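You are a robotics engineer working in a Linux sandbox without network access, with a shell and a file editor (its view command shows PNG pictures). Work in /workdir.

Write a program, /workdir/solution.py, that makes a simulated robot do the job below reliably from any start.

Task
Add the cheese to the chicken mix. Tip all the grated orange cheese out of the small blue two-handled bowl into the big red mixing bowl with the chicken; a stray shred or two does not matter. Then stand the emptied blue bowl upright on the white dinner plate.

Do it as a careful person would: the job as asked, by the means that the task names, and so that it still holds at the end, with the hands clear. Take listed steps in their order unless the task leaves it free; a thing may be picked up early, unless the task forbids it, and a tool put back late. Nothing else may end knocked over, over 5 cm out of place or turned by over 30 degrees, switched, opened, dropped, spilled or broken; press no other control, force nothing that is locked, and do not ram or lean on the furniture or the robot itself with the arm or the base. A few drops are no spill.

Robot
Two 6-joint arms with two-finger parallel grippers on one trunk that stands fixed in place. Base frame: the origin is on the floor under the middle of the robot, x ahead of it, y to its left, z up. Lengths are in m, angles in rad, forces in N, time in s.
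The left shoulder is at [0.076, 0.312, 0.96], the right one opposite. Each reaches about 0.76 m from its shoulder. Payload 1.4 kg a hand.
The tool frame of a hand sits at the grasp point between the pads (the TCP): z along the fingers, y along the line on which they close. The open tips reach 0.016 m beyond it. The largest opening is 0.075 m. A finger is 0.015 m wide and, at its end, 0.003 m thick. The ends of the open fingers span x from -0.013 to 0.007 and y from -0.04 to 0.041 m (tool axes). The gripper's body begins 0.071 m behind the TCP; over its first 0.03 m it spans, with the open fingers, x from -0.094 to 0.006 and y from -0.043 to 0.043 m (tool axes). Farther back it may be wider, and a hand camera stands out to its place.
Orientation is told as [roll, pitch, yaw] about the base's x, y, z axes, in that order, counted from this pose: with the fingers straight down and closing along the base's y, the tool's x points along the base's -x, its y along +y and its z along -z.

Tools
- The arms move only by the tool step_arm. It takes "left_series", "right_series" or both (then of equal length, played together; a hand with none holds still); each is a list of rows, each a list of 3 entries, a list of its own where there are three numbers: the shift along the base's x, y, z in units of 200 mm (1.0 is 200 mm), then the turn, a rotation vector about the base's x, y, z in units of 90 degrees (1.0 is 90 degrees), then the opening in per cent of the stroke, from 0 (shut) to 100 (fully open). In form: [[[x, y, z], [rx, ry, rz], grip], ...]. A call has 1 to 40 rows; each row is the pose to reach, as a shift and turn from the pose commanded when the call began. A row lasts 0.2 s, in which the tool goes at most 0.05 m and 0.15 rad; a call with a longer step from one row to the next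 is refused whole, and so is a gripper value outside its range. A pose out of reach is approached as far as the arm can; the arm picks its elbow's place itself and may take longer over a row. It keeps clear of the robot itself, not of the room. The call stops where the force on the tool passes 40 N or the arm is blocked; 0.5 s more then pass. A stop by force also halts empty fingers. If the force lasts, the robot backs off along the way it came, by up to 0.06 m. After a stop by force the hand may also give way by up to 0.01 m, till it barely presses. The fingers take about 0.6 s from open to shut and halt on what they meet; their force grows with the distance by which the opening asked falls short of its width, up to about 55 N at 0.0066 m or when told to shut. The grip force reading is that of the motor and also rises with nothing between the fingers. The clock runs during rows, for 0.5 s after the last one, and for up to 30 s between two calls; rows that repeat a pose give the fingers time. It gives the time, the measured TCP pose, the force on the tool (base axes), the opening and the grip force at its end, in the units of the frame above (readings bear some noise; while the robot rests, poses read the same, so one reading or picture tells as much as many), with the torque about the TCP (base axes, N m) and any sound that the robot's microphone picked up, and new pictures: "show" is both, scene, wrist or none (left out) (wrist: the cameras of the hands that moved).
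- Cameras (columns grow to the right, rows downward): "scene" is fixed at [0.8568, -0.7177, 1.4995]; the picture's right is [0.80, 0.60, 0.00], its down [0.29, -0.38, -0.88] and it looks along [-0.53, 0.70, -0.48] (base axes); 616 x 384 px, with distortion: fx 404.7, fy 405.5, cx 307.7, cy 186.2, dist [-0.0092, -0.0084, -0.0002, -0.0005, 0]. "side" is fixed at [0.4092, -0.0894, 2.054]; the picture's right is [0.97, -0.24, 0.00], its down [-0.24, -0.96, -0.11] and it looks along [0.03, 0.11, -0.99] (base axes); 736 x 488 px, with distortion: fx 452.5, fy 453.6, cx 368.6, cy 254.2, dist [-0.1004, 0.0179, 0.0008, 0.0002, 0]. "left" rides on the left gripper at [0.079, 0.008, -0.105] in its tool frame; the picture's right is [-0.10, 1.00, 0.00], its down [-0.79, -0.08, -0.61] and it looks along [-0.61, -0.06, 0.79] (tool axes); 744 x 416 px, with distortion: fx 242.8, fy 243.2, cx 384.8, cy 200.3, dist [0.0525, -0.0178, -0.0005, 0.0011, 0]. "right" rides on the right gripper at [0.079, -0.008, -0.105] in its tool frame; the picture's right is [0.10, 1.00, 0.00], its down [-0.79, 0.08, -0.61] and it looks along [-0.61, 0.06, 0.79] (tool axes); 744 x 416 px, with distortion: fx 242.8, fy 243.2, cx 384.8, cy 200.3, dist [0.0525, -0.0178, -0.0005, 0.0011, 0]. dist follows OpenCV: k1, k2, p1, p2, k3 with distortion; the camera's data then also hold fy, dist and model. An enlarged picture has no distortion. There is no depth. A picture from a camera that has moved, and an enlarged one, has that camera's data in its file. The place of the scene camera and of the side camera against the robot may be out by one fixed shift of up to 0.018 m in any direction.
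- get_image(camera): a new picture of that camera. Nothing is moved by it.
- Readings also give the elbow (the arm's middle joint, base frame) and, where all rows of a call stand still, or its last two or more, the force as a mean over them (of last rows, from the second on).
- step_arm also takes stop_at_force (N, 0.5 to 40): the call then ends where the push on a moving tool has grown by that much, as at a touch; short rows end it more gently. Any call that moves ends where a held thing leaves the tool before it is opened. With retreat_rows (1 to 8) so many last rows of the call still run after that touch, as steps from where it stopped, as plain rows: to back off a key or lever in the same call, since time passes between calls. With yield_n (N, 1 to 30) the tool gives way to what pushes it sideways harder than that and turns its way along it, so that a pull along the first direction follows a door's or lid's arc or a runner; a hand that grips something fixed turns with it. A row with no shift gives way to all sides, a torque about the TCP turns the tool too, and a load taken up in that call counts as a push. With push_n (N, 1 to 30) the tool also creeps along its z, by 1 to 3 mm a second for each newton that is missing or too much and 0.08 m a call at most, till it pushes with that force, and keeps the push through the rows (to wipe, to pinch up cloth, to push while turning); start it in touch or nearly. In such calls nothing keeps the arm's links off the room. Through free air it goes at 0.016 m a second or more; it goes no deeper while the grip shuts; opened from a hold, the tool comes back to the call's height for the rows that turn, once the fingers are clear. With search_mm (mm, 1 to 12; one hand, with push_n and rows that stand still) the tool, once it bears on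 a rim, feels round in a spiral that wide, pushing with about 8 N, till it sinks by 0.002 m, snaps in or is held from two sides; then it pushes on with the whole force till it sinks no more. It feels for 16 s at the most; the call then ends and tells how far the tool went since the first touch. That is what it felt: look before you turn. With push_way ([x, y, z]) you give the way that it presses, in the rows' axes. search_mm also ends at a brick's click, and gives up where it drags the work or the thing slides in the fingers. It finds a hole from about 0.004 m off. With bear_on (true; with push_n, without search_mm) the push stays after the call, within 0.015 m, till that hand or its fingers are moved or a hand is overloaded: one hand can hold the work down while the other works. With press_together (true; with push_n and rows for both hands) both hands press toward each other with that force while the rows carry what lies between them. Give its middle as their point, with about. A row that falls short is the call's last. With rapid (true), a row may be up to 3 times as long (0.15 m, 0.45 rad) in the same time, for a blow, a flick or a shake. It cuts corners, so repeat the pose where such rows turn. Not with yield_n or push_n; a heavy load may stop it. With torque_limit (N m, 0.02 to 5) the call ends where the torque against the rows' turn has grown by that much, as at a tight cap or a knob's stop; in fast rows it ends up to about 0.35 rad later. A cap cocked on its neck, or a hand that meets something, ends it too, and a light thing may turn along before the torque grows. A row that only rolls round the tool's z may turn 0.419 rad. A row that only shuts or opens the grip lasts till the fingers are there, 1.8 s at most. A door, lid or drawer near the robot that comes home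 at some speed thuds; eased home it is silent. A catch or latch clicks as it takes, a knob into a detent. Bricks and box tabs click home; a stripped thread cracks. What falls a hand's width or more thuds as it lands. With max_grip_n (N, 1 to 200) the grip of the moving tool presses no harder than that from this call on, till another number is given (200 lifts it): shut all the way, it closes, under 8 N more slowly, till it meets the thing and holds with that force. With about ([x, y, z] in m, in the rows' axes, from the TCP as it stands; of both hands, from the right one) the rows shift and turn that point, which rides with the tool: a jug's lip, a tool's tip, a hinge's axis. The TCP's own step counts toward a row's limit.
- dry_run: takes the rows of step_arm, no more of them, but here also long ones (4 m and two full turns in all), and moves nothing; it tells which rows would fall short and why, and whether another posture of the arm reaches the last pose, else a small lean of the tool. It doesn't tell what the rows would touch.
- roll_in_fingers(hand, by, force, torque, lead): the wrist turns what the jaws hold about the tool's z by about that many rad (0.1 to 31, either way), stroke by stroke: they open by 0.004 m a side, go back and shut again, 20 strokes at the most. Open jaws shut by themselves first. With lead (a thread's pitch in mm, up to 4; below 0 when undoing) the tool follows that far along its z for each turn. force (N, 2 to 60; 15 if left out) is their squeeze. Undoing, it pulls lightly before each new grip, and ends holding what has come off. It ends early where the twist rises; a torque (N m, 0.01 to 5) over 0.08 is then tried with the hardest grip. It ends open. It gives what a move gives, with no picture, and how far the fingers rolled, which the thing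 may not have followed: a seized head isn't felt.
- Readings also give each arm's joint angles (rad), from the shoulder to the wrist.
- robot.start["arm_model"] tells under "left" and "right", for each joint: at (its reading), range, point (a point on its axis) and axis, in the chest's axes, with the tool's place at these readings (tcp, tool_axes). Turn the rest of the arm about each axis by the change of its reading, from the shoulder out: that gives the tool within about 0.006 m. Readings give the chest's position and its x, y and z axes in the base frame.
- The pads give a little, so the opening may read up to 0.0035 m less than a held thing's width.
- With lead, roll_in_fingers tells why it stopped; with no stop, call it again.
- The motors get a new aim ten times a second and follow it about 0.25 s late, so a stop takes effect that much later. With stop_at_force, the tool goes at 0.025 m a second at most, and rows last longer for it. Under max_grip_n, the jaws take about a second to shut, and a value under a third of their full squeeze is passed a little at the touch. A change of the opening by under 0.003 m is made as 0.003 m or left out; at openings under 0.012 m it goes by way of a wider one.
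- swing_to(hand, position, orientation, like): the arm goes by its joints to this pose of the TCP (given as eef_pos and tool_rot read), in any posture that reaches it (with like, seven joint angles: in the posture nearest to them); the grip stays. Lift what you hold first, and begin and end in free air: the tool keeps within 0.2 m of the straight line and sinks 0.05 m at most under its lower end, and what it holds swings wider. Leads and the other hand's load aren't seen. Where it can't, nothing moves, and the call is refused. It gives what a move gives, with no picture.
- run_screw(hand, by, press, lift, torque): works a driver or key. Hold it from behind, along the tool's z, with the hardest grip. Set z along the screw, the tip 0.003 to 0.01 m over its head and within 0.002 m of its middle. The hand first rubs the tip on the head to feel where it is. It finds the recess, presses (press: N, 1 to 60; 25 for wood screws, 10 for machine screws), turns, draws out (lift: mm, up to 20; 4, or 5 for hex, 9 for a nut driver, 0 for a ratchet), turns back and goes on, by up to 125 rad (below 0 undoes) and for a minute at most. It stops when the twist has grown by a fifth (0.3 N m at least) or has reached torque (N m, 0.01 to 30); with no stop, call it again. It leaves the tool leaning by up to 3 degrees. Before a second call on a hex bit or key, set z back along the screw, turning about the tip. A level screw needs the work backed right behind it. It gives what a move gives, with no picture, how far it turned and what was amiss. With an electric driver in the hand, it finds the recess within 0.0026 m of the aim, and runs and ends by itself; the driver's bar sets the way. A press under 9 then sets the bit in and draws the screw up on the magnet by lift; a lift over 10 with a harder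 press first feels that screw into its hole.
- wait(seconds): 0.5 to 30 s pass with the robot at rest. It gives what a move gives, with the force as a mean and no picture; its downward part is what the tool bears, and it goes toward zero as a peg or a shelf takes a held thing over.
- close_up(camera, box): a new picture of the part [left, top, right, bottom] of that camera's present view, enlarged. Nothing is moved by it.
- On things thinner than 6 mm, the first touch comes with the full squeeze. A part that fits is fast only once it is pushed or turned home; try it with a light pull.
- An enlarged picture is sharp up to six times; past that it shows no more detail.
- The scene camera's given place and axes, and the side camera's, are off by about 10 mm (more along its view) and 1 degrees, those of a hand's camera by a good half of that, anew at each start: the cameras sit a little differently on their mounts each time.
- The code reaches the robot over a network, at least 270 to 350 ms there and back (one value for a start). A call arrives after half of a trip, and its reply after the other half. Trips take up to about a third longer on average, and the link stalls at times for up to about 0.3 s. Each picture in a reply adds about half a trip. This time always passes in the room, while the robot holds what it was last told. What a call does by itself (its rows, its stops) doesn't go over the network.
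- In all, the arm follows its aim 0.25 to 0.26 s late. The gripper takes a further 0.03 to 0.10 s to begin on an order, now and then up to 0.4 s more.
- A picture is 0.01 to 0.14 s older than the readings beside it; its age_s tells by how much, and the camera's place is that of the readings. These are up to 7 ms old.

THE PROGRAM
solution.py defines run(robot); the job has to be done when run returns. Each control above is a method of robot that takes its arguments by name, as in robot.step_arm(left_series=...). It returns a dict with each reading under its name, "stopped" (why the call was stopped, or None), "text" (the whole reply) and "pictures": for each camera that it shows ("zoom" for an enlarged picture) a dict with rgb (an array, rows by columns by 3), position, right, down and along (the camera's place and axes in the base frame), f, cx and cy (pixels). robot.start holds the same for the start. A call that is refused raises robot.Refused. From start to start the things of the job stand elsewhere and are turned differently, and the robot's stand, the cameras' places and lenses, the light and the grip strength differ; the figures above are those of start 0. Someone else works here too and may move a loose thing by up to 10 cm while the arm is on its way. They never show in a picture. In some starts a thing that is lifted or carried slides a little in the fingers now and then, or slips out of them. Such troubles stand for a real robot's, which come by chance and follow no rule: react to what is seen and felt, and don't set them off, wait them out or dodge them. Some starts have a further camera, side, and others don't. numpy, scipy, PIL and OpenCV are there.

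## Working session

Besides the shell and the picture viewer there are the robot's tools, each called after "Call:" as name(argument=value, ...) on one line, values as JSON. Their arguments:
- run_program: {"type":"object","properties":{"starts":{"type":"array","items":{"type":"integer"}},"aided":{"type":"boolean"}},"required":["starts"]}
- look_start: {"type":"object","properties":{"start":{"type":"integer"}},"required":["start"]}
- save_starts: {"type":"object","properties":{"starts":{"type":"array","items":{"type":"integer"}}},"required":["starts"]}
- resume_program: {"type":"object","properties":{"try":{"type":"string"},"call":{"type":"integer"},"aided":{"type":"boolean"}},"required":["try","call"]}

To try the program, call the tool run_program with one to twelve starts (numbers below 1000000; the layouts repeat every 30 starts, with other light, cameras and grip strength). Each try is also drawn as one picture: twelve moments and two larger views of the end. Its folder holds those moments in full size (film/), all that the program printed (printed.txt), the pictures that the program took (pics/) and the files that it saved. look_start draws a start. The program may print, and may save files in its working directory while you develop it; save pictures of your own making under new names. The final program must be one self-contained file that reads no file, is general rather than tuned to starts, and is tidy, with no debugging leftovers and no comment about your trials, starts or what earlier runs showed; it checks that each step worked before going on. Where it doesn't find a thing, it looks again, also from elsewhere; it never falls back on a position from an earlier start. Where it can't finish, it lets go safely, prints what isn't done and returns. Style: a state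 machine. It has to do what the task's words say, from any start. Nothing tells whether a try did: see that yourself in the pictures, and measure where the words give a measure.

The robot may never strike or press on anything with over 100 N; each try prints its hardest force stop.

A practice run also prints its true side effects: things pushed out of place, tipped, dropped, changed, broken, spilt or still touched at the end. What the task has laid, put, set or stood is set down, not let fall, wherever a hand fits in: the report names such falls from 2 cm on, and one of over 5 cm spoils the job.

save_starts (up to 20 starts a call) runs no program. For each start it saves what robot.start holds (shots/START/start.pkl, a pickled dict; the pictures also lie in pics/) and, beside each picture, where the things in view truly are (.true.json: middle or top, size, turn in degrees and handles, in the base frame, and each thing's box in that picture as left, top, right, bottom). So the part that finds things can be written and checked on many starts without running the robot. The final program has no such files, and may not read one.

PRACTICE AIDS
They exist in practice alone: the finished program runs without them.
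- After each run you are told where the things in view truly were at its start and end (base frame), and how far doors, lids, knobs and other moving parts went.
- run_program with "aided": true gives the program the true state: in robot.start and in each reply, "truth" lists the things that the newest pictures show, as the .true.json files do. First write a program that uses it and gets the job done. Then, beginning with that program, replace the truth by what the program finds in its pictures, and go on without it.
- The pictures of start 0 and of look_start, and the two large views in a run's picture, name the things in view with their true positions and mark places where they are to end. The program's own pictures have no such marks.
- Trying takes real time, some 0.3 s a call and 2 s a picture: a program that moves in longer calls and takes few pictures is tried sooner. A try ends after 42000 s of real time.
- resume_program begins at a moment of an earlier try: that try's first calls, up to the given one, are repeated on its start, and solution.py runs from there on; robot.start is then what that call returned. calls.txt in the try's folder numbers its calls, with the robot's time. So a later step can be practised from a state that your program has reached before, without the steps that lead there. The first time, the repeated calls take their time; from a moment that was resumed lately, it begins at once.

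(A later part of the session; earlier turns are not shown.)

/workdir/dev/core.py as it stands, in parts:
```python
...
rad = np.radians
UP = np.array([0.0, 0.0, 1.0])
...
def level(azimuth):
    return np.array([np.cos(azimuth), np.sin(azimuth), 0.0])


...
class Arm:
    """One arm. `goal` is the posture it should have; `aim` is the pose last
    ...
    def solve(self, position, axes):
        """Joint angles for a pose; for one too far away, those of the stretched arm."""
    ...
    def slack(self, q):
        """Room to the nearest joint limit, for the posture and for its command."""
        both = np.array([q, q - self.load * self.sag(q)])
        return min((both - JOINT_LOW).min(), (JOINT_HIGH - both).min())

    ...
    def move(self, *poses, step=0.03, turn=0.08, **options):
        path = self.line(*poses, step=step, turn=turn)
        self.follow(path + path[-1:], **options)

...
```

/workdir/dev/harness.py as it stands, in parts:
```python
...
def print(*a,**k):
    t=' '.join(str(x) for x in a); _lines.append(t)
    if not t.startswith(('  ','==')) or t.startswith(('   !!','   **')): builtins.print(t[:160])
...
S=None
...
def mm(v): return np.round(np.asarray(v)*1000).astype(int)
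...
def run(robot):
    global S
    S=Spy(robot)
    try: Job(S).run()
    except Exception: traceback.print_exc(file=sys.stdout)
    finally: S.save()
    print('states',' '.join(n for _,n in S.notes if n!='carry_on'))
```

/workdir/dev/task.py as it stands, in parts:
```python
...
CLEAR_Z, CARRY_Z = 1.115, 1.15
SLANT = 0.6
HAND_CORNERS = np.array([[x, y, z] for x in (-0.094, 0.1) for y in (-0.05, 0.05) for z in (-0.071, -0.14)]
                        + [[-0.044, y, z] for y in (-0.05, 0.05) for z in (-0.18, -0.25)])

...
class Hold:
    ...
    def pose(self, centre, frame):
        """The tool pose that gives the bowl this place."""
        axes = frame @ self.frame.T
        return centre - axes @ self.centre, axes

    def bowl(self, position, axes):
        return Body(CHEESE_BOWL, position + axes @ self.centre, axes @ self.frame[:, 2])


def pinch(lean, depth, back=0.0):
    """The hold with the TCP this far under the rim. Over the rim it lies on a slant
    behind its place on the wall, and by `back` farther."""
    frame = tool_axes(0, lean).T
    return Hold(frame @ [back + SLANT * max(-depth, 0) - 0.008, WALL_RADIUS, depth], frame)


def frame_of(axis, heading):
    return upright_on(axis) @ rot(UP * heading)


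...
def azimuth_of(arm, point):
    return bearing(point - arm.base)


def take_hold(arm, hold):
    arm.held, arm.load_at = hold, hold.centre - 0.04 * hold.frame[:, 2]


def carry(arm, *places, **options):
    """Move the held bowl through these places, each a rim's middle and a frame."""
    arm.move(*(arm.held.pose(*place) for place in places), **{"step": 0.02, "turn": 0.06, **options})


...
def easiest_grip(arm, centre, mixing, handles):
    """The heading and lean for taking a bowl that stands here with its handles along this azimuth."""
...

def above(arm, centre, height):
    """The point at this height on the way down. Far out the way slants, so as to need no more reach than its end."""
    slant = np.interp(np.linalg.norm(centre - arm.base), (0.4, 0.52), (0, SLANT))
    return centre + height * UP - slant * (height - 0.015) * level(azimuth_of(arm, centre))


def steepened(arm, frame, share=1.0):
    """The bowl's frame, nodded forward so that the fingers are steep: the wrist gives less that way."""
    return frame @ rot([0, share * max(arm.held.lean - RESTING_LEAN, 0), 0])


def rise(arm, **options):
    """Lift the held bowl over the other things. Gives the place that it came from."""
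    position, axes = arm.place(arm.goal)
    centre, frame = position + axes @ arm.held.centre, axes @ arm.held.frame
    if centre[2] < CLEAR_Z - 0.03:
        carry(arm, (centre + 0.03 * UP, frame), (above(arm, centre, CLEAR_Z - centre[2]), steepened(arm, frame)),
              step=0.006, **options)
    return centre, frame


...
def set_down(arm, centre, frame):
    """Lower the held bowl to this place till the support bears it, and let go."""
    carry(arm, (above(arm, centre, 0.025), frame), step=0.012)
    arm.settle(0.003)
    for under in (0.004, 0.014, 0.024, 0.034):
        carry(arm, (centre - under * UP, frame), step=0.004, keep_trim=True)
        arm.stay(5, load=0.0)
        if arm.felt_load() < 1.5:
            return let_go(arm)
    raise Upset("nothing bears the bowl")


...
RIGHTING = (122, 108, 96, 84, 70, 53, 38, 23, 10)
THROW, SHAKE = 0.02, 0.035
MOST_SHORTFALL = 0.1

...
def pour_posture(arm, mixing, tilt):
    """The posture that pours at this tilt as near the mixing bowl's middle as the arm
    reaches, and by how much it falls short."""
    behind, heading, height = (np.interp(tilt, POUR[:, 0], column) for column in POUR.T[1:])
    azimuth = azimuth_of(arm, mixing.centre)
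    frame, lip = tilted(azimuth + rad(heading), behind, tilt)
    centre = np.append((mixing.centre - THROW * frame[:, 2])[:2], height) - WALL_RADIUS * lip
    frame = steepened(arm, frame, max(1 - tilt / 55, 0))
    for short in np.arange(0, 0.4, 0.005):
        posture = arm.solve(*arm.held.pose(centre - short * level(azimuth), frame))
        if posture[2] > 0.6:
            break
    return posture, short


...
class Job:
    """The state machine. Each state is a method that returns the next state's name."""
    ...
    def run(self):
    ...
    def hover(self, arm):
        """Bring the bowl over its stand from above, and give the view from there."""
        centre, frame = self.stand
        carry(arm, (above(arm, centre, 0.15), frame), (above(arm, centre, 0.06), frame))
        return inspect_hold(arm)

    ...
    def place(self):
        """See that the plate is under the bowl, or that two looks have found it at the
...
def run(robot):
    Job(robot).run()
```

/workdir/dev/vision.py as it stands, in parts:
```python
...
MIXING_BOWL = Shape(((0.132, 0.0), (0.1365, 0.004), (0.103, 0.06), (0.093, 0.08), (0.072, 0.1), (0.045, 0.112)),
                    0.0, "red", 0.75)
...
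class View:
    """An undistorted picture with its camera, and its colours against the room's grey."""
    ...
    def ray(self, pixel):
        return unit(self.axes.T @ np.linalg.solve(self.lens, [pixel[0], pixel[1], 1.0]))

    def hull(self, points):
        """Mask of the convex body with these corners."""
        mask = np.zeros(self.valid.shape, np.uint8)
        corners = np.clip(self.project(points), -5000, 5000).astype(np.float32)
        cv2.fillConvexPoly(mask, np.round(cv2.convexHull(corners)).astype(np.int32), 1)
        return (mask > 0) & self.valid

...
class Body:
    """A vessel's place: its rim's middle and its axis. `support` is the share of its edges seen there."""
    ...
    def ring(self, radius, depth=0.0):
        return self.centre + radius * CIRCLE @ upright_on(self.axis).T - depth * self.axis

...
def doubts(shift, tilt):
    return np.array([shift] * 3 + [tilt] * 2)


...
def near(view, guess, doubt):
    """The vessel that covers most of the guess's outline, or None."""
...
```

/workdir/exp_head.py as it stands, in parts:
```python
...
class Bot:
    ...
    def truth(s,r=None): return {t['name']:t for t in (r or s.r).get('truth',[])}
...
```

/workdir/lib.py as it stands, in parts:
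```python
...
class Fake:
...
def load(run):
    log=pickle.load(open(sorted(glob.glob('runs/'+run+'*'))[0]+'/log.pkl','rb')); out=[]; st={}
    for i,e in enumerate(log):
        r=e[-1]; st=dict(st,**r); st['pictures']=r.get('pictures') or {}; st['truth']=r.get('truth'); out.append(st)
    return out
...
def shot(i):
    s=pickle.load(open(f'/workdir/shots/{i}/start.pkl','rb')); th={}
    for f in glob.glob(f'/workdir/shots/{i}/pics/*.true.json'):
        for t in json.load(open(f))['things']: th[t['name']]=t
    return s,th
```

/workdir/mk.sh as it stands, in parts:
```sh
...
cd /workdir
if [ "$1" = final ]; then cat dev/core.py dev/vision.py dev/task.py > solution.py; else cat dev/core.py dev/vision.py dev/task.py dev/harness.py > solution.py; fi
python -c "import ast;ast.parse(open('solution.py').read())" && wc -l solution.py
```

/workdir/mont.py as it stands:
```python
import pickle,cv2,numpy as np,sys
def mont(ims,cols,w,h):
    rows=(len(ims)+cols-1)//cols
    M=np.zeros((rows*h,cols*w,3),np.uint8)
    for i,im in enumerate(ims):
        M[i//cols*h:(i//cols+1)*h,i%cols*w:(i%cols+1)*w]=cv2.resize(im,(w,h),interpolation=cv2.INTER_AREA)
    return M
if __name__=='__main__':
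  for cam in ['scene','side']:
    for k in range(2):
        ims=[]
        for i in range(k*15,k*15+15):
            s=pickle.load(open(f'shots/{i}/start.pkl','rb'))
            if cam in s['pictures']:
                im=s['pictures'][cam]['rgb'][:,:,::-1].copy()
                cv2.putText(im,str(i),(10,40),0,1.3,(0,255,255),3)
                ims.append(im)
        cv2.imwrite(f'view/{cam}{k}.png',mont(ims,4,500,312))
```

View /workdir/runs/023_start35/film.png

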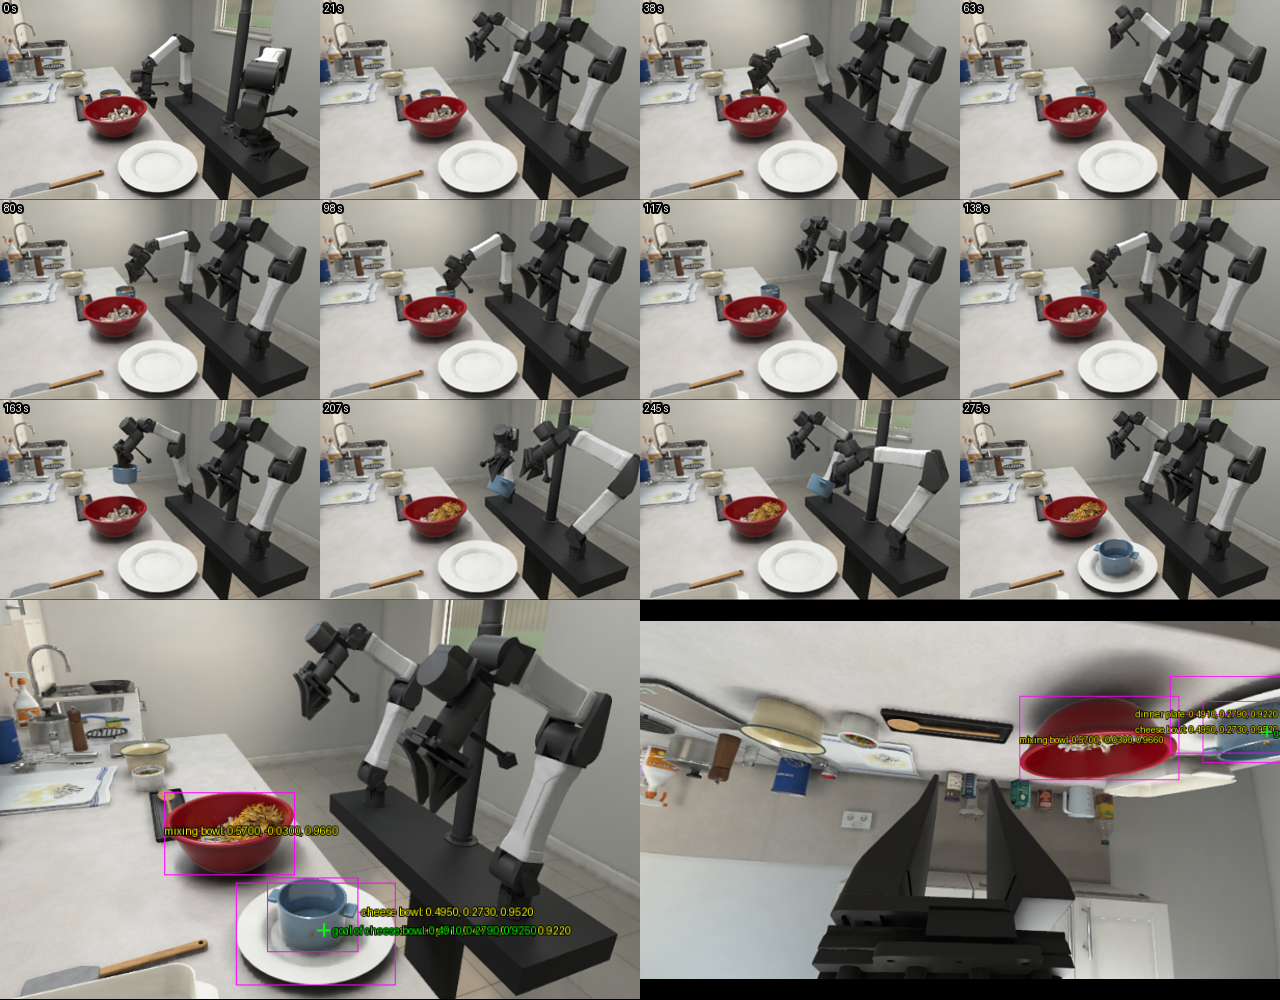

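```bash
cd /workdir && cat > t31.py <<'E'
from lib import *
import re
for d in sorted(glob.glob('runs/02[0123]*')):
    T=open(d+'/detail.txt').read(); L=load(d[5:]); B=None
    for m in re.finditer(r'(\d+) inspect_hold r c \[([^\]]*)\] depth (\d+) lean (\d+) side (\S+) open (\S+) W \S+/0.0.*\n(.*)\n(.*)',T):
        i=int(m[1]); r=L[i]; n=L[i+1]
        c=lambda k:next((np.array(t['centre']) for q in L[k:] for t in (q['truth'] or []) if t['name']=='cheese bowl'),None)
        if 'left the tool' in m[7]: o='SLIP '+m[7].split('stopped')[1][:10]+' rose %s'%np.round(1000*(np.array(n['right_eef_pos'])-r['right_eef_pos']))+' moved %s'%np.round(1000*(c(i+1)-c(i)))+' '+str([v for k,v in n.items() if 'sound' in k or 'hear' in k or 'mic' in k])
        else:
            g=re.search(r'depth.*err',m[8]); o=g[0][:-4] if g else ''
        print(d[5:],'F %.0f'%r['right_gripper_force'],'d',m[3],'lean',m[4],'open',m[6],'|',o)
E
python t31.py
```

```text
020_start11 F 52 d 30 lean 46 open 9.8 | depth 32 lean 40 side 2 open 9.1 W 5.9/6.0
020_start12 F 55 d 31 lean 46 open 10.4 | depth 32 lean 44 side 2 open 10.1 W 4.7/5.8
020_start12 F 55 d 33 lean 44 open 10.1 | depth 33 lean 45 side 2 open 10.1 W 3.1/3.8
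020_start13 F 58 d 28 lean 47 open 9.0 | depth 27 lean 40 side 1 open 6.7 W 6.9/6.5
020_start16 F 58 d 30 lean 45 open 9.2 | depth 30 lean 42 side -0 open 7.8 W 6.0/6.6
020_start3 F 51 d 33 lean 44 open 9.6 | depth 32 lean 38 side 1 open 6.7 W 4.2/5.5
020_start6 F 56 d 31 lean 45 open 9.6 | depth 29 lean 39 side 1 open 6.6 W 5.2/6.1
021_start12 F 55 d 33 lean 44 open 10.1 | depth 33 lean 44 side 2 open 9.7 W 5.7/6.1
021_start13 F 58 d 30 lean 45 open 9.1 | depth 29 lean 41 side -1 open 7.2 W 6.5/6.4
021_start13 F 58 d 35 lean 43 open 9.1 | depth 35 lean 43 side 1 open 9.0 W 3.7/4.0
021_start14 F 55 d 28 lean 45 open 9.3 | depth 25 lean 41 side 1 open 6.5 W 6.0/6.3
021_start16 F 57 d 26 lean 47 open 7.8 | depth 28 lean 44 side -0 open 7.8 W 5.2/5.9
021_start18 F 54 d 32 lean 46 open 10.6 | depth 29 lean 32 side 1 open 6.6 W 6.5/6.6
021_start20 F 52 d 27 lean 44 open 8.6 | depth 28 lean 44 side 1 open 8.6 W 5.1/5.7
021_start23 F 58 d 31 lean 48 open 10.9 | depth 32 lean 46 side 1 open 10.2 W 6.2/6.3
021_start24 F 58 d 26 lean 47 open 9.4 | depth 28 lean 44 side 2 open 9.0 W 6.3/6.2
021_start25 F 50 d 28 lean 45 open 9.7 | depth 29 lean 41 side 2 open 9.2 W 5.5/6.0
022_start13 F 58 d 28 lean 47 open 9.4 | depth 27 lean 39 side 0 open 6.4 W 6.8/6.5
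022_start15 F 57 d 28 lean 45 open 9.4 | depth 28 lean 46 side 1 open 9.0 W 7.3/6.6
022_start16 F 58 d 31 lean 44 open 9.2 | depth 32 lean 41 side -0 open 7.8 W 6.0/6.1
022_start17 F 55 d 29 lean 47 open 9.0 | depth 30 lean 45 side 2 open 9.0 W 6.2/6.2
022_start19 F 51 d 30 lean 46 open 8.9 | SLIP  in row 12 rose [ 2.  2. 81.] moved [ 3. -4. -1.] []
022_start19 F 52 d 31 lean 44 open 9.2 | depth 30 lean 40 side 1 open 6.7 W 4.9/5.8
022_start26 F 58 d 32 lean 41 open 8.4 | depth 32 lean 38 side 1 open 6.7 W 6.3/6.3
022_start27 F 55 d 32 lean 45 open 9.1 | depth 31 lean 45 side 2 open 9.0 W 5.3/6.0
022_start28 F 57 d 33 lean 46 open 10.2 | depth 32 lean 46 side 0 open 10.0 W 5.1/5.8
023_start30 F 55 d 29 lean 47 open 10.1 | depth 30 lean 41 side 1 open 7.3 W 6.8/6.4
023_start31 F 57 d 30 lean 47 open 9.9 | depth 30 lean 44 side 3 open 9.6 W 5.1/5.7
023_start32 F 56 d 32 lean 46 open 10.3 | depth 33 lean 45 side 1 open 10.3 W 5.7/6.1
023_start33 F 51 d 31 lean 44 open 9.2 | depth 32 lean 38 side 1 open 6.7 W 3.8/5.3
023_start34 F 50 d 29 lean 47 open 9.0 | depth 27 lean 46 side 1 open 7.8 W 6.1/6.6
023_start35 F 60 d 28 lean 46 open 9.3 | SLIP  in row 23 rose [-35.   4. 134.] moved [-91. -28.   0.] []
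023_start35 F 60 d 31 lean 44 open 9.6 | SLIP  in row 17 rose [ 12.  -1. 114.] moved [-33. -16.   0.] []
023_start35 F 60 d 27 lean 45 open 9.0 | depth 26 lean 40 side 1 open 6.9 W 7.0/7.3
023_start36 F 56 d 30 lean 44 open 9.7 | depth 29 lean 39 side 1 open 6.7 W 6.2/6.7
023_start37 F 55 d 26 lean 53 open 11.5 | depth 24 lean 42 side 0 open 7.0 W 5.5/6.3
023_start38 F 53 d 35 lean 43 open 10.6 | depth 33 lean 43 side 1 open 9.4 W 5.4/6.0
023_start39 F 56 d 30 lean 47 open 9.9 | depth 32 lean 38 side 1 open 7.4 W 6.0/6.3
```

```bash
cd /workdir && cat > t32.py <<'E'
from lib import *
exec(open('dev/task.py').read())
for i in range(30):
    s,th=shot(i); A=Arm(Fake(s),'right'); 
    if 'cheese bowl' not in th: continue
    B=np.array(th['cheese bowl']['centre'])+[0,0,0.036]; M=Body(MIXING_BOWL,np.append(th['mixing bowl']['centre'][:2],1.022),UP)
    door=[t['centre'][0] for n,t in th.items() if 'door' in n]+[t['centre'][0]-0.199 for n,t in th.items() if 'drawer' in n]
    edge=door[0]-0.02 if door else np.nan
    h,lean=easiest_grip(A,B,M,rad(th['cheese bowl']['yaw']+90)); take_hold(A,pinch(lean,0.03)); A.load=6.5
    fr=frame_of(UP,h); az=level(azimuth_of(A,B)); top=np.append(B[:2],CLEAR_Z)
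    now=above(A,B,CLEAR_Z-B[2]); out=[]
    for f in (steepened(A,fr),fr):
        for back in np.arange(0,0.2,0.005):
            q=A.solve(*A.held.pose(top-back*az,f))
            if q[2]>0.55: break
        out+=[round(float(back),3),round(float(A.slack(q)),2)]
    p=pour_posture(A,M,0)[0]; o=A.held.bowl(*A.place(p)).centre
    print(i,'dist %.2f'%np.linalg.norm(B-A.base),'from edge %.3f'%(B[0]-edge),'turn %.0f lean %.0f'%(np.degrees(h-azimuth_of(A,B)),np.degrees(lean)),'slant now %.3f'%np.linalg.norm((now-B)[:2]),'needed',out,'over: from edge %.3f'%(o[0]-edge))
E
python t32.py
```

```text
0 dist 0.42 from edge 0.087 turn -30 lean 45 slant now 0.010 needed [0.0, 0.47, 0.0, 0.65] over: from edge 0.100
1 dist 0.45 from edge 0.063 turn 0 lean 45 slant now 0.027 needed [0.0, 0.48, 0.0, 0.69] over: from edge 0.086
2 dist 0.48 from edge 0.049 turn -25 lean 45 slant now 0.049 needed [0.0, 0.4, 0.0, 0.63] over: from edge 0.036
3 dist 0.39 from edge 0.065 turn 55 lean 45 slant now 0.000 needed [0.005, -0.11, 0.0, 0.05] over: from edge 0.100
4 dist 0.47 from edge 0.034 turn -50 lean 45 slant now 0.039 needed [0.0, 0.21, 0.0, 0.38] over: from edge 0.016
5 dist 0.48 from edge 0.154 turn -55 lean 45 slant now 0.050 needed [0.0, 0.08, 0.0, 0.25] over: from edge 0.114
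6 dist 0.49 from edge 0.055 turn 0 lean 45 slant now 0.051 needed [0.0, 0.38, 0.0, 0.64] over: from edge 0.016
7 dist 0.52 from edge 0.088 turn 35 lean 45 slant now 0.070 needed [0.08, 0.11, 0.05, 0.2] over: from edge 0.016
8 dist 0.55 from edge 0.070 turn 0 lean 45 slant now 0.071 needed [0.05, 0.2, 0.015, 0.2] over: from edge -0.020
9 dist 0.46 from edge 0.130 turn 0 lean 45 slant now 0.035 needed [0.0, 0.45, 0.0, 0.68] over: from edge 0.100
10 dist 0.54 from edge 0.087 turn -20 lean 45 slant now 0.071 needed [0.025, 0.22, 0.0, 0.34] over: from edge 0.024
11 dist 0.37 from edge 0.093 turn -55 lean 45 slant now 0.000 needed [0.0, 0.22, 0.0, 0.33] over: from edge 0.157
12 dist 0.48 from edge 0.045 turn 40 lean 45 slant now 0.045 needed [0.05, 0.07, 0.025, 0.21] over: from edge 0.016
13 dist 0.43 from edge 0.075 turn 0 lean 45 slant now 0.016 needed [0.0, 0.5, 0.0, 0.71] over: from edge 0.130
14 dist 0.42 from edge 0.067 turn 0 lean 45 slant now 0.014 needed [0.0, 0.51, 0.0, 0.71] over: from edge 0.130
15 dist 0.55 from edge 0.166 turn -55 lean 45 slant now 0.071 needed [0.05, 0.01, 0.025, 0.11] over: from edge 0.075
16 dist 0.52 from edge 0.085 turn -55 lean 45 slant now 0.071 needed [0.02, -0.01, 0.0, 0.12] over: from edge 0.036
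17 dist 0.52 from edge 0.124 turn 25 lean 45 slant now 0.069 needed [0.055, 0.18, 0.025, 0.22] over: from edge 0.086
18 dist 0.49 from edge 0.061 turn 45 lean 45 slant now 0.054 needed [0.08, 0.03, 0.055, 0.14] over: from edge 0.016
19 dist 0.45 from edge 0.113 turn 30 lean 45 slant now 0.030 needed [0.0, 0.14, 0.0, 0.42] over: from edge 0.094
20 dist 0.54 from edge 0.144 turn -20 lean 45 slant now 0.071 needed [0.02, 0.23, 0.0, 0.41] over: from edge 0.070
21 dist 0.50 from edge 0.066 turn 0 lean 45 slant now 0.058 needed [0.0, 0.26, 0.0, 0.61] over: from edge 0.036
22 dist 0.46 from edge 0.110 turn 55 lean 52 slant now 0.036 needed [0.07, -0.11, 0.03, 0.09] over: from edge 0.132
23 dist 0.47 from edge 0.133 turn 0 lean 45 slant now 0.041 needed [0.0, 0.43, 0.0, 0.67] over: from edge 0.100
24 dist 0.45 from edge 0.065 turn -35 lean 45 slant now 0.027 needed [0.0, 0.41, 0.0, 0.6] over: from edge 0.075
25 dist 0.48 from edge 0.049 turn -50 lean 45 slant now 0.048 needed [0.0, 0.17, 0.0, 0.36] over: from edge 0.010
26 dist 0.43 from edge 0.034 turn -50 lean 45 slant now 0.018 needed [0.0, 0.27, 0.0, 0.41] over: from edge 0.086
27 dist 0.51 from edge 0.123 turn 10 lean 45 slant now 0.067 needed [0.025, 0.19, 0.0, 0.32] over: from edge 0.075
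28 dist 0.44 from edge 0.095 turn 0 lean 45 slant now 0.021 needed [0.0, 0.49, 0.0, 0.7] over: from edge 0.123
29 dist 0.45 from edge 0.074 turn -35 lean 45 slant now 0.028 needed [0.0, 0.41, 0.0, 0.6] over: from edge 0.147
```

```bash
cd /workdir && python - <<'E'
s=open('dev/task.py').read()
a=s.index('def above('); b=s.index('def steepened(')
s=s[:a]+'''def above(arm, centre, frame, height):
    """The held bowl's place at this height over the given one. Where the arm does not reach that, it lies on a slant."""
    for back in np.linspace(0, SLANT * max(height - 0.015, 0), 10):
        place = centre + height * UP - back * level(azimuth_of(arm, centre)), frame
        if arm.solve(*arm.held.pose(*place))[2] > STRETCHED:
            break
    return place


def held_place(arm):
    position, axes = arm.place(arm.goal)
    return position + axes @ arm.held.centre, axes @ arm.held.frame


'''+s[b:]
s=s.replace('''    position, axes = arm.place(arm.goal)
    centre, frame = position + axes @ arm.held.centre, axes @ arm.held.frame
    if centre[2] < CLEAR_Z - 0.03:
        carry(arm, (centre + 0.03 * UP, frame), (above(arm, centre, CLEAR_Z - centre[2]), steepened(arm, frame)),
              step=0.006, **options)
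''','''    centre, frame = held_place(arm)
    if centre[2] < CLEAR_Z - 0.03:
        carry(arm, (centre + 0.03 * UP, frame), above(arm, centre, steepened(arm, frame), CLEAR_Z - centre[2]),
              step=0.006, **options)
''')
s=s.replace("carry(arm, (above(arm, centre, 0.025), frame), step=0.012)","carry(arm, above(arm, centre, frame, 0.025), step=0.012)")
s=s.replace('''        centre, frame = self.stand
        carry(arm, (above(arm, centre, 0.15), frame), (above(arm, centre, 0.06), frame))
''','''        carry(arm, above(arm, *self.stand, 0.15), above(arm, *self.stand, 0.06))
''')
s=s.replace('''        position, axes = arm.place(arm.goal)
        over = arm.place(pour_posture(arm, self.mixing, 0)[0])
        raised = position + max(over[0][2] - position[2], 0) * UP - 0.02 * level(azimuth_of(arm, position))
        arm.move((raised, axes), over, step=0.02, turn=0.06)
''','''        centre, frame = held_place(arm)
        raised = arm.held.pose(*above(arm, centre, frame, CARRY_Z - centre[2]))
        arm.move(raised, arm.place(pour_posture(arm, self.mixing, 0)[0]), step=0.02, turn=0.06)
''')
s=s.replace("if posture[2] > 0.6:","if posture[2] > STRETCHED:")
s=s.replace("SLANT = 0.6\n","SLANT = 0.6\nSTRETCHED = 0.6  # the elbow's angle at the end of the arm's useful reach\n")
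open('dev/task.py','w').write(s)
E
grep -n "above(" dev/task.py; ls runs/023_start30/film; python - <<'E'
import cv2,glob,numpy as np
ims=[]
for d in sorted(glob.glob('/workdir/runs/023*')):
    im=cv2.imread(d+'/film.png')[600:1000,:640]; ims.append(cv2.resize(im[100:400,60:460],(400,300)))
ims+= [ims[0]*0]*2
cv2.imwrite('/workdir/view/a.png',np.vstack([np.hstack(ims[k:k+4]) for k in (0,4,8)]))
E
```

```text
125:def above(arm, centre, frame, height):
148:        carry(arm, (centre + 0.03 * UP, frame), above(arm, centre, steepened(arm, frame), CLEAR_Z - centre[2]),
202:    carry(arm, above(arm, centre, frame, 0.025), step=0.012)
409:        carry(arm, above(arm, *self.stand, 0.15), above(arm, *self.stand, 0.06))
497:        raised = arm.held.pose(*above(arm, centre, frame, CARRY_Z - centre[2]))
00_0s.png
01_16s.png
02_28s.png
03_40s.png
04_54s.png
05_73s.png
06_87s.png
07_104s.png
08_117s.png
09_134s.png
10_158s.png
11_174s.png
```

View /workdir/view/a.png

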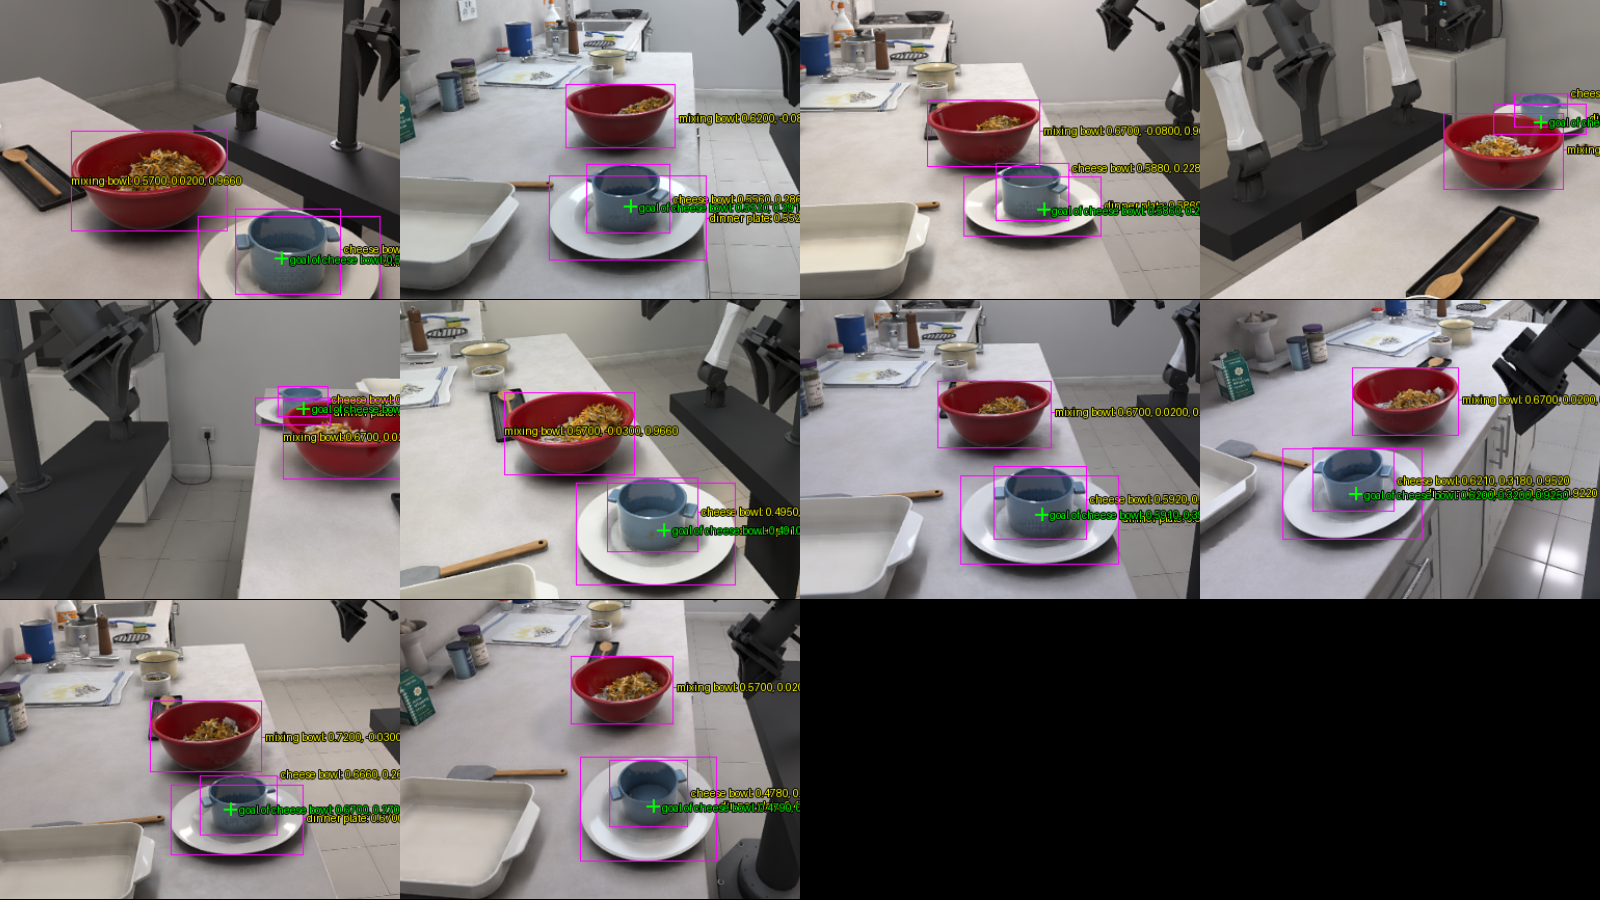

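```bash
cd /workdir && python - <<'E'
s=open('dev/task.py').read()
s=s.replace("THROW, SHAKE = 0.02, 0.035\n","THROW, GIVE, SHAKE = 0.02, 0.02, 0.035  # how far the cheese flies, the arm gives, and the bowl is shaken\n")
s=s.replace("    for short in np.arange(0, 0.4, 0.005):\n        posture","    for short in np.arange(-GIVE, 0.4, 0.005):\n        posture")
s=s.replace("raised = arm.held.pose(*above(arm, centre, frame, CARRY_Z - centre[2]))","raised = arm.held.pose(*above(arm, centre, frame, max(CARRY_Z - centre[2], 0)))")
open('dev/task.py','w').write(s)
s=open('dev/harness.py').read()
s=s.replace('''    try: Job(S).run()
''','''    try:
        Job(S).run()
        cam='side' if 'side' in robot.start['pictures'] else 'scene'
        v=View(S.get_image(camera=cam)['pictures'][cam]); t=S.truth.get('mixing bowl')
        if t:
            m=v.hull(Body(MIXING_BOWL,np.append(t['centre'][:2],1.022),UP).ring(0.14)); f=lambda k:(lambda r:v.position+r*(0.99-v.position[2])/r[2])(v.ray(np.argwhere(k).mean(axis=0)[::-1]))
            b=near(v,Body(MIXING_BOWL,np.append(t['centre'][:2],1.022),UP),doubts(0.015,0.01))
            o=m&(v.tint['orange']>0.15)&(v.tint['red']<0.22)
            print('   pile',cam,o.sum(),mm(f(o)-b.centre)[:2])
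''')
open('dev/harness.py','w').write(s)
E
./mk.sh
```

```text
1274 solution.py
```

Call:
run_program(starts=[35,40,41,42,43,44,45,46,47,48], aided=true)

```text
start 35: the program ran to its end; ended at 315 s after 153 calls; force stops 0; side effects: none; picture: runs/024_start35/film.png
truly, at the start (base frame, m): cheese bowl middle [0.543, -0.324, 0.946], turned -170.0 degrees; mixing bowl middle [0.57, -0.03, 0.966], turned -90.0 degrees; dinner plate middle [0.491, 0.279, 0.922], turned -169.0 degrees; spoon rest middle [0.687, -0.335, 0.917], turned -89.0 degrees; wooden spoon middle [0.687, -0.345, 0.922], turned -89.0 degrees; right pan cupboard door middle [0.409, -0.503, 0.511], turned to 0.0 degrees (shut 0.0, open 108.0); left pan cupboard door middle [0.409, -0.077, 0.511], turned to 0.0 degrees (shut 0.0, open 108.0)
truly, at the end (base frame, m): cheese bowl middle [0.498, 0.276, 0.952], turned -81.0 degrees; mixing bowl middle [0.57, -0.03, 0.966], turned -90.0 degrees; dinner plate middle [0.491, 0.279, 0.922], turned -169.0 degrees
truly, parts that move: right pan cupboard door turns from 0 (shut) to 108 (open) degrees: 0 at the start, 0 to 0 on the way, 0 at the end; left pan cupboard door turns from 0 (shut) to 108 (open) degrees: 0 at the start, 0 to 0 on the way, 0 at the end; top worktop unit drawer slides from 0 (shut) to 475 (open) mm: 0 at the start, 0 to 0 on the way, 0 at the end; second worktop unit drawer slides from 0 (shut) to 475 (open) mm: 0 at the start, 0 to 0 on the way, 0 at the end
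   !! 28 step_arm stopped in row 16 (right hand): the held thing left the tool; the commanded pose is now the measured one []
pick: stopped in row 16 (right hand): the held thing left the tool; the commanded pose is now the measured one
pick: the fingers do not come to lie about the wall
states prepare survey find pick recover find pick recover find pick find pick find pick pour inspect hand_over withdraw seek_plate place check

start 40: the program ran to its end; ended at 174 s after 75 calls; force stops 0; side effects: none; picture: runs/024_start40/film.png
truly, at the start (base frame, m): cheese bowl middle [0.576, -0.469, 0.946], turned 31.0 degrees; mixing bowl middle [0.612, -0.044, 0.966], turned -171.0 degrees; dinner plate middle [0.578, 0.261, 0.922], turned 1.0 degrees; top worktop unit drawer middle [0.708, 0.32, 0.78], slid to 0.0 (shut 0.0, open 0.475); right pan cupboard door middle [0.509, -0.553, 0.511], turned to 0.0 degrees (shut 0.0, open 108.0)
truly, at the end (base frame, m): cheese bowl middle [0.579, 0.258, 0.952], turned -125.0 degrees; mixing bowl middle [0.612, -0.044, 0.966], turned -171.0 degrees; dinner plate middle [0.578, 0.261, 0.922], turned 1.0 degrees
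truly, parts that move: top worktop unit drawer slides from 0 (shut) to 475 (open) mm: 0 at the start, 0 to 0 on the way, 0 at the end; right pan cupboard door turns from 0 (shut) to 108 (open) degrees: 0 at the start, 0 to 0 on the way, 0 at the end; second worktop unit drawer slides from 0 (shut) to 475 (open) mm: 0 at the start, 0 to 0 on the way, 0 at the end
states prepare survey find pick pour inspect hand_over withdraw seek_plate place check

start 41: the program ran to its end; ended at 364 s after 168 calls; force stops 0; side effects: none; picture: runs/024_start41/film.png
truly, at the start (base frame, m): cheese bowl middle [0.432, -0.276, 0.946], turned -163.0 degrees; mixing bowl middle [0.52, -0.03, 0.966], turned -90.0 degrees; dinner plate middle [0.448, 0.289, 0.922], turned 102.0 degrees; top worktop unit drawer middle [0.558, 0.37, 0.78], slid to 0.0 (shut 0.0, open 0.475); wooden spoon middle [0.637, -0.345, 0.922], turned -89.0 degrees; spoon rest middle [0.637, -0.335, 0.917], turned -89.0 degrees
truly, at the end (base frame, m): cheese bowl middle [0.451, 0.29, 0.952], turned -75.0 degrees; mixing bowl middle [0.543, -0.015, 0.966], turned -87.0 degrees; dinner plate middle [0.448, 0.289, 0.922], turned 102.0 degrees; spoon rest middle [0.637, -0.335, 0.917], turned -89.0 degrees; wooden spoon middle [0.637, -0.345, 0.922], turned -89.0 degrees
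truly, parts that move: top worktop unit drawer slides from 0 (shut) to 475 (open) mm: 0 at the start, 0 to 0 on the way, 0 at the end; second worktop unit drawer slides from 0 (shut) to 475 (open) mm: 0 at the start, 0 to 0 on the way, 0 at the end
   !! 60 step_arm stopped in row 17 (right hand): the held thing left the tool; the commanded pose is now the measured one []
pick: stopped in row 17 (right hand): the held thing left the tool; the commanded pose is now the measured one
   ** moved 91 mixing bowl [520 -30 966] [543 -15 966]
states prepare survey find pick set_back find pick recover find pick pour set_back find pick inspect hand_over withdraw seek_plate place check

start 42: the program ran to its end; ended at 188 s after 81 calls; force stops 0; side effects: none; picture: runs/024_start42/film.png
truly, at the start (base frame, m): cheese bowl middle [0.534, -0.259, 0.946], turned -23.0 degrees; mixing bowl middle [0.67, 0.02, 0.966], turned -90.0 degrees; dinner plate middle [0.62, 0.32, 0.922], turned -90.0 degrees; top worktop unit drawer middle [0.708, 0.42, 0.78], slid to 0.0 (shut 0.0, open 0.475)
truly, at the end (base frame, m): cheese bowl middle [0.615, 0.315, 0.952], turned 104.0 degrees; mixing bowl middle [0.67, 0.02, 0.966], turned -90.0 degrees; dinner plate middle [0.62, 0.32, 0.922], turned -90.0 degrees
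truly, parts that move: top worktop unit drawer slides from 0 (shut) to 475 (open) mm: 0 at the start, 0 to 0 on the way, 0 at the end; second worktop unit drawer slides from 0 (shut) to 475 (open) mm: 0 at the start, 0 to 0 on the way, 0 at the end
states prepare survey find pick pour inspect hand_over withdraw seek_plate place check

start 43: the program ran to its end; ended at 172 s after 75 calls; force stops 0; side effects: none; picture: runs/024_start43/film.png
truly, at the start (base frame, m): cheese bowl middle [0.464, -0.439, 0.946], turned 95.0 degrees; mixing bowl middle [0.57, -0.08, 0.966], turned -90.0 degrees; dinner plate middle [0.52, 0.22, 0.922], turned -90.0 degrees; top worktop unit drawer middle [0.608, 0.32, 0.78], slid to 0.0 (shut 0.0, open 0.475); right pan cupboard door middle [0.409, -0.553, 0.511], turned to 0.0 degrees (shut 0.0, open 108.0); second worktop unit drawer middle [0.608, 0.32, 0.636], slid to 0.0 (shut 0.0, open 0.475); wooden spoon middle [0.687, -0.395, 0.922], turned -89.0 degrees
truly, at the end (base frame, m): cheese bowl middle [0.518, 0.222, 0.952], turned -96.0 degrees; mixing bowl middle [0.57, -0.08, 0.966], turned -90.0 degrees; dinner plate middle [0.52, 0.22, 0.922], turned -90.0 degrees
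truly, parts that move: top worktop unit drawer slides from 0 (shut) to 475 (open) mm: 0 at the start, 0 to 0 on the way, 0 at the end; right pan cupboard door turns from 0 (shut) to 108 (open) degrees: 0 at the start, 0 to 0 on the way, 0 at the end; second worktop unit drawer slides from 0 (shut) to 475 (open) mm: 0 at the start, 0 to 0 on the way, 0 at the end
states prepare survey find pick pour inspect hand_over withdraw seek_plate place check

start 44: the program ran to its end; ended at 179 s after 75 calls; force stops 0; side effects: none; picture: runs/024_start44/film.png
truly, at the start (base frame, m): cheese bowl middle [0.456, -0.45, 0.946], turned -135.0 degrees; mixing bowl middle [0.57, -0.08, 0.966], turned -90.0 degrees; dinner plate middle [0.52, 0.22, 0.922], turned -90.0 degrees; top worktop unit drawer middle [0.608, 0.32, 0.78], slid to 0.0 (shut 0.0, open 0.475); right pan cupboard door middle [0.409, -0.553, 0.511], turned to 0.0 degrees (shut 0.0, open 108.0); second worktop unit drawer middle [0.608, 0.32, 0.636], slid to 0.0 (shut 0.0, open 0.475); wooden spoon middle [0.687, -0.395, 0.922], turned -89.0 degrees
truly, at the end (base frame, m): cheese bowl middle [0.518, 0.214, 0.952], turned 42.0 degrees; mixing bowl middle [0.57, -0.08, 0.966], turned -90.0 degrees; dinner plate middle [0.52, 0.22, 0.922], turned -90.0 degrees
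truly, parts that move: top worktop unit drawer slides from 0 (shut) to 475 (open) mm: 0 at the start, 0 to 0 on the way, 0 at the end; right pan cupboard door turns from 0 (shut) to 108 (open) degrees: 0 at the start, 0 to 0 on the way, 0 at the end; second worktop unit drawer slides from 0 (shut) to 475 (open) mm: 0 at the start, 0 to 0 on the way, 0 at the end
states prepare survey find pick pour inspect hand_over withdraw seek_plate place check

start 45: the program ran to its end; ended at 275 s after 112 calls; force stops 1, the hardest at 40 N; side effects: none; picture: runs/024_start45/film.png
truly, at the start (base frame, m): cheese bowl middle [0.605, -0.352, 0.946], turned 7.0 degrees; mixing bowl middle [0.62, -0.03, 0.966], turned -90.0 degrees; dinner plate middle [0.57, 0.27, 0.922], turned -90.0 degrees; top worktop unit drawer middle [0.658, 0.37, 0.78], slid to 0.0 (shut 0.0, open 0.475); second worktop unit drawer middle [0.658, 0.37, 0.636], slid to 0.0 (shut 0.0, open 0.475); spoon rest middle [0.737, -0.335, 0.917], turned -89.0 degrees; wooden spoon middle [0.737, -0.345, 0.922], turned -89.0 degrees
truly, at the end (base frame, m): cheese bowl middle [0.652, -0.217, 0.946], turned 1.0 degrees; mixing bowl middle [0.62, -0.028, 0.966], turned -90.0 degrees; dinner plate middle [0.57, 0.27, 0.922], turned -90.0 degrees
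truly, parts that move: top worktop unit drawer slides from 0 (shut) to 475 (open) mm: 0 at the start, 0 to 0 on the way, 0 at the end; second worktop unit drawer slides from 0 (shut) to 475 (open) mm: 0 at the start, 0 to 0 on the way, 0 at the end
pick: the bowl is not where it was
   !! 72 step_arm stopped in row 2 (right hand): the force on the tool passed its limit at 40 N (the readings are from after the stop); the commanded pose is no
pick: stopped in row 2 (right hand): the force on the tool passed its limit at 40 N (the readings are from after the stop); the commanded pose is now the measur
pick: the blue bowl is out of reach
pick: the bowl is not where it was
pick: the blue bowl is out of reach
Not done: the blue bowl was not seen standing on the plate.
states prepare survey find pick pour inspect set_back find pick recover find pick recover find pick find pick find pick recover find pick find pick find pick re

start 46: the program ran to its end; ended at 182 s after 76 calls; force stops 0; side effects: none; picture: runs/024_start46/film.png
truly, at the start (base frame, m): cheese bowl middle [0.574, -0.381, 0.946], turned 176.0 degrees; mixing bowl middle [0.67, -0.08, 0.966], turned -90.0 degrees; dinner plate middle [0.574, 0.254, 0.922], turned 84.0 degrees; top worktop unit drawer middle [0.708, 0.32, 0.78], slid to 0.0 (shut 0.0, open 0.475); right pan cupboard door middle [0.509, -0.553, 0.511], turned to 0.0 degrees (shut 0.0, open 108.0)
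truly, at the end (base frame, m): cheese bowl middle [0.581, 0.255, 0.952], turned 43.0 degrees; mixing bowl middle [0.67, -0.08, 0.966], turned -90.0 degrees; dinner plate middle [0.574, 0.254, 0.922], turned 84.0 degrees
truly, parts that move: top worktop unit drawer slides from 0 (shut) to 475 (open) mm: 0 at the start, 0 to 0 on the way, 0 at the end; right pan cupboard door turns from 0 (shut) to 108 (open) degrees: 0 at the start, 0 to 0 on the way, 0 at the end; second worktop unit drawer slides from 0 (shut) to 475 (open) mm: 0 at the start, 0 to 0 on the way, 0 at the end
states prepare survey find pick pour inspect hand_over withdraw seek_plate place check

start 47: the program ran to its end; ended at 182 s after 80 calls; force stops 0; side effects: none; picture: runs/024_start47/film.png
truly, at the start (base frame, m): cheese bowl middle [0.563, -0.414, 0.946], turned 123.0 degrees; mixing bowl middle [0.62, -0.08, 0.966], turned -90.0 degrees; dinner plate middle [0.545, 0.313, 0.922], turned -81.0 degrees; top worktop unit drawer middle [0.658, 0.32, 0.78], slid to 0.0 (shut 0.0, open 0.475); right pan cupboard door middle [0.459, -0.553, 0.511], turned to 0.0 degrees (shut 0.0, open 108.0); second worktop unit drawer middle [0.658, 0.32, 0.636], slid to 0.0 (shut 0.0, open 0.475); wooden spoon middle [0.737, -0.395, 0.922], turned -89.0 degrees
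truly, at the end (base frame, m): cheese bowl middle [0.545, 0.309, 0.952], turned -82.0 degrees; mixing bowl middle [0.62, -0.08, 0.966], turned -90.0 degrees; dinner plate middle [0.545, 0.313, 0.922], turned -81.0 degrees
truly, parts that move: top worktop unit drawer slides from 0 (shut) to 475 (open) mm: 0 at the start, 0 to 0 on the way, 0 at the end; right pan cupboard door turns from 0 (shut) to 108 (open) degrees: 0 at the start, 0 to 0 on the way, 0 at the end; second worktop unit drawer slides from 0 (shut) to 475 (open) mm: 0 at the start, 0 to 0 on the way, 0 at the end
states prepare survey find pick pour inspect hand_over withdraw seek_plate place check

start 48: the program ran to its end; ended at 189 s after 80 calls; force stops 0; side effects: none; picture: runs/024_start48/film.png
truly, at the start (base frame, m): cheese bowl middle [0.55, -0.26, 0.946], turned -4.0 degrees; mixing bowl middle [0.67, 0.02, 0.966], turned -90.0 degrees; dinner plate middle [0.62, 0.32, 0.922], turned -90.0 degrees; top worktop unit drawer middle [0.708, 0.42, 0.78], slid to 0.0 (shut 0.0, open 0.475)
truly, at the end (base frame, m): cheese bowl middle [0.62, 0.32, 0.952], turned 125.0 degrees; mixing bowl middle [0.67, 0.02, 0.966], turned -90.0 degrees; dinner plate middle [0.62, 0.32, 0.922], turned -90.0 degrees
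truly, parts that move: top worktop unit drawer slides from 0 (shut) to 475 (open) mm: 0 at the start, 0 to 0 on the way, 0 at the end; second worktop unit drawer slides from 0 (shut) to 475 (open) mm: 0 at the start, 0 to 0 on the way, 0 at the end
states prepare survey find pick pour inspect hand_over withdraw seek_plate place check
```

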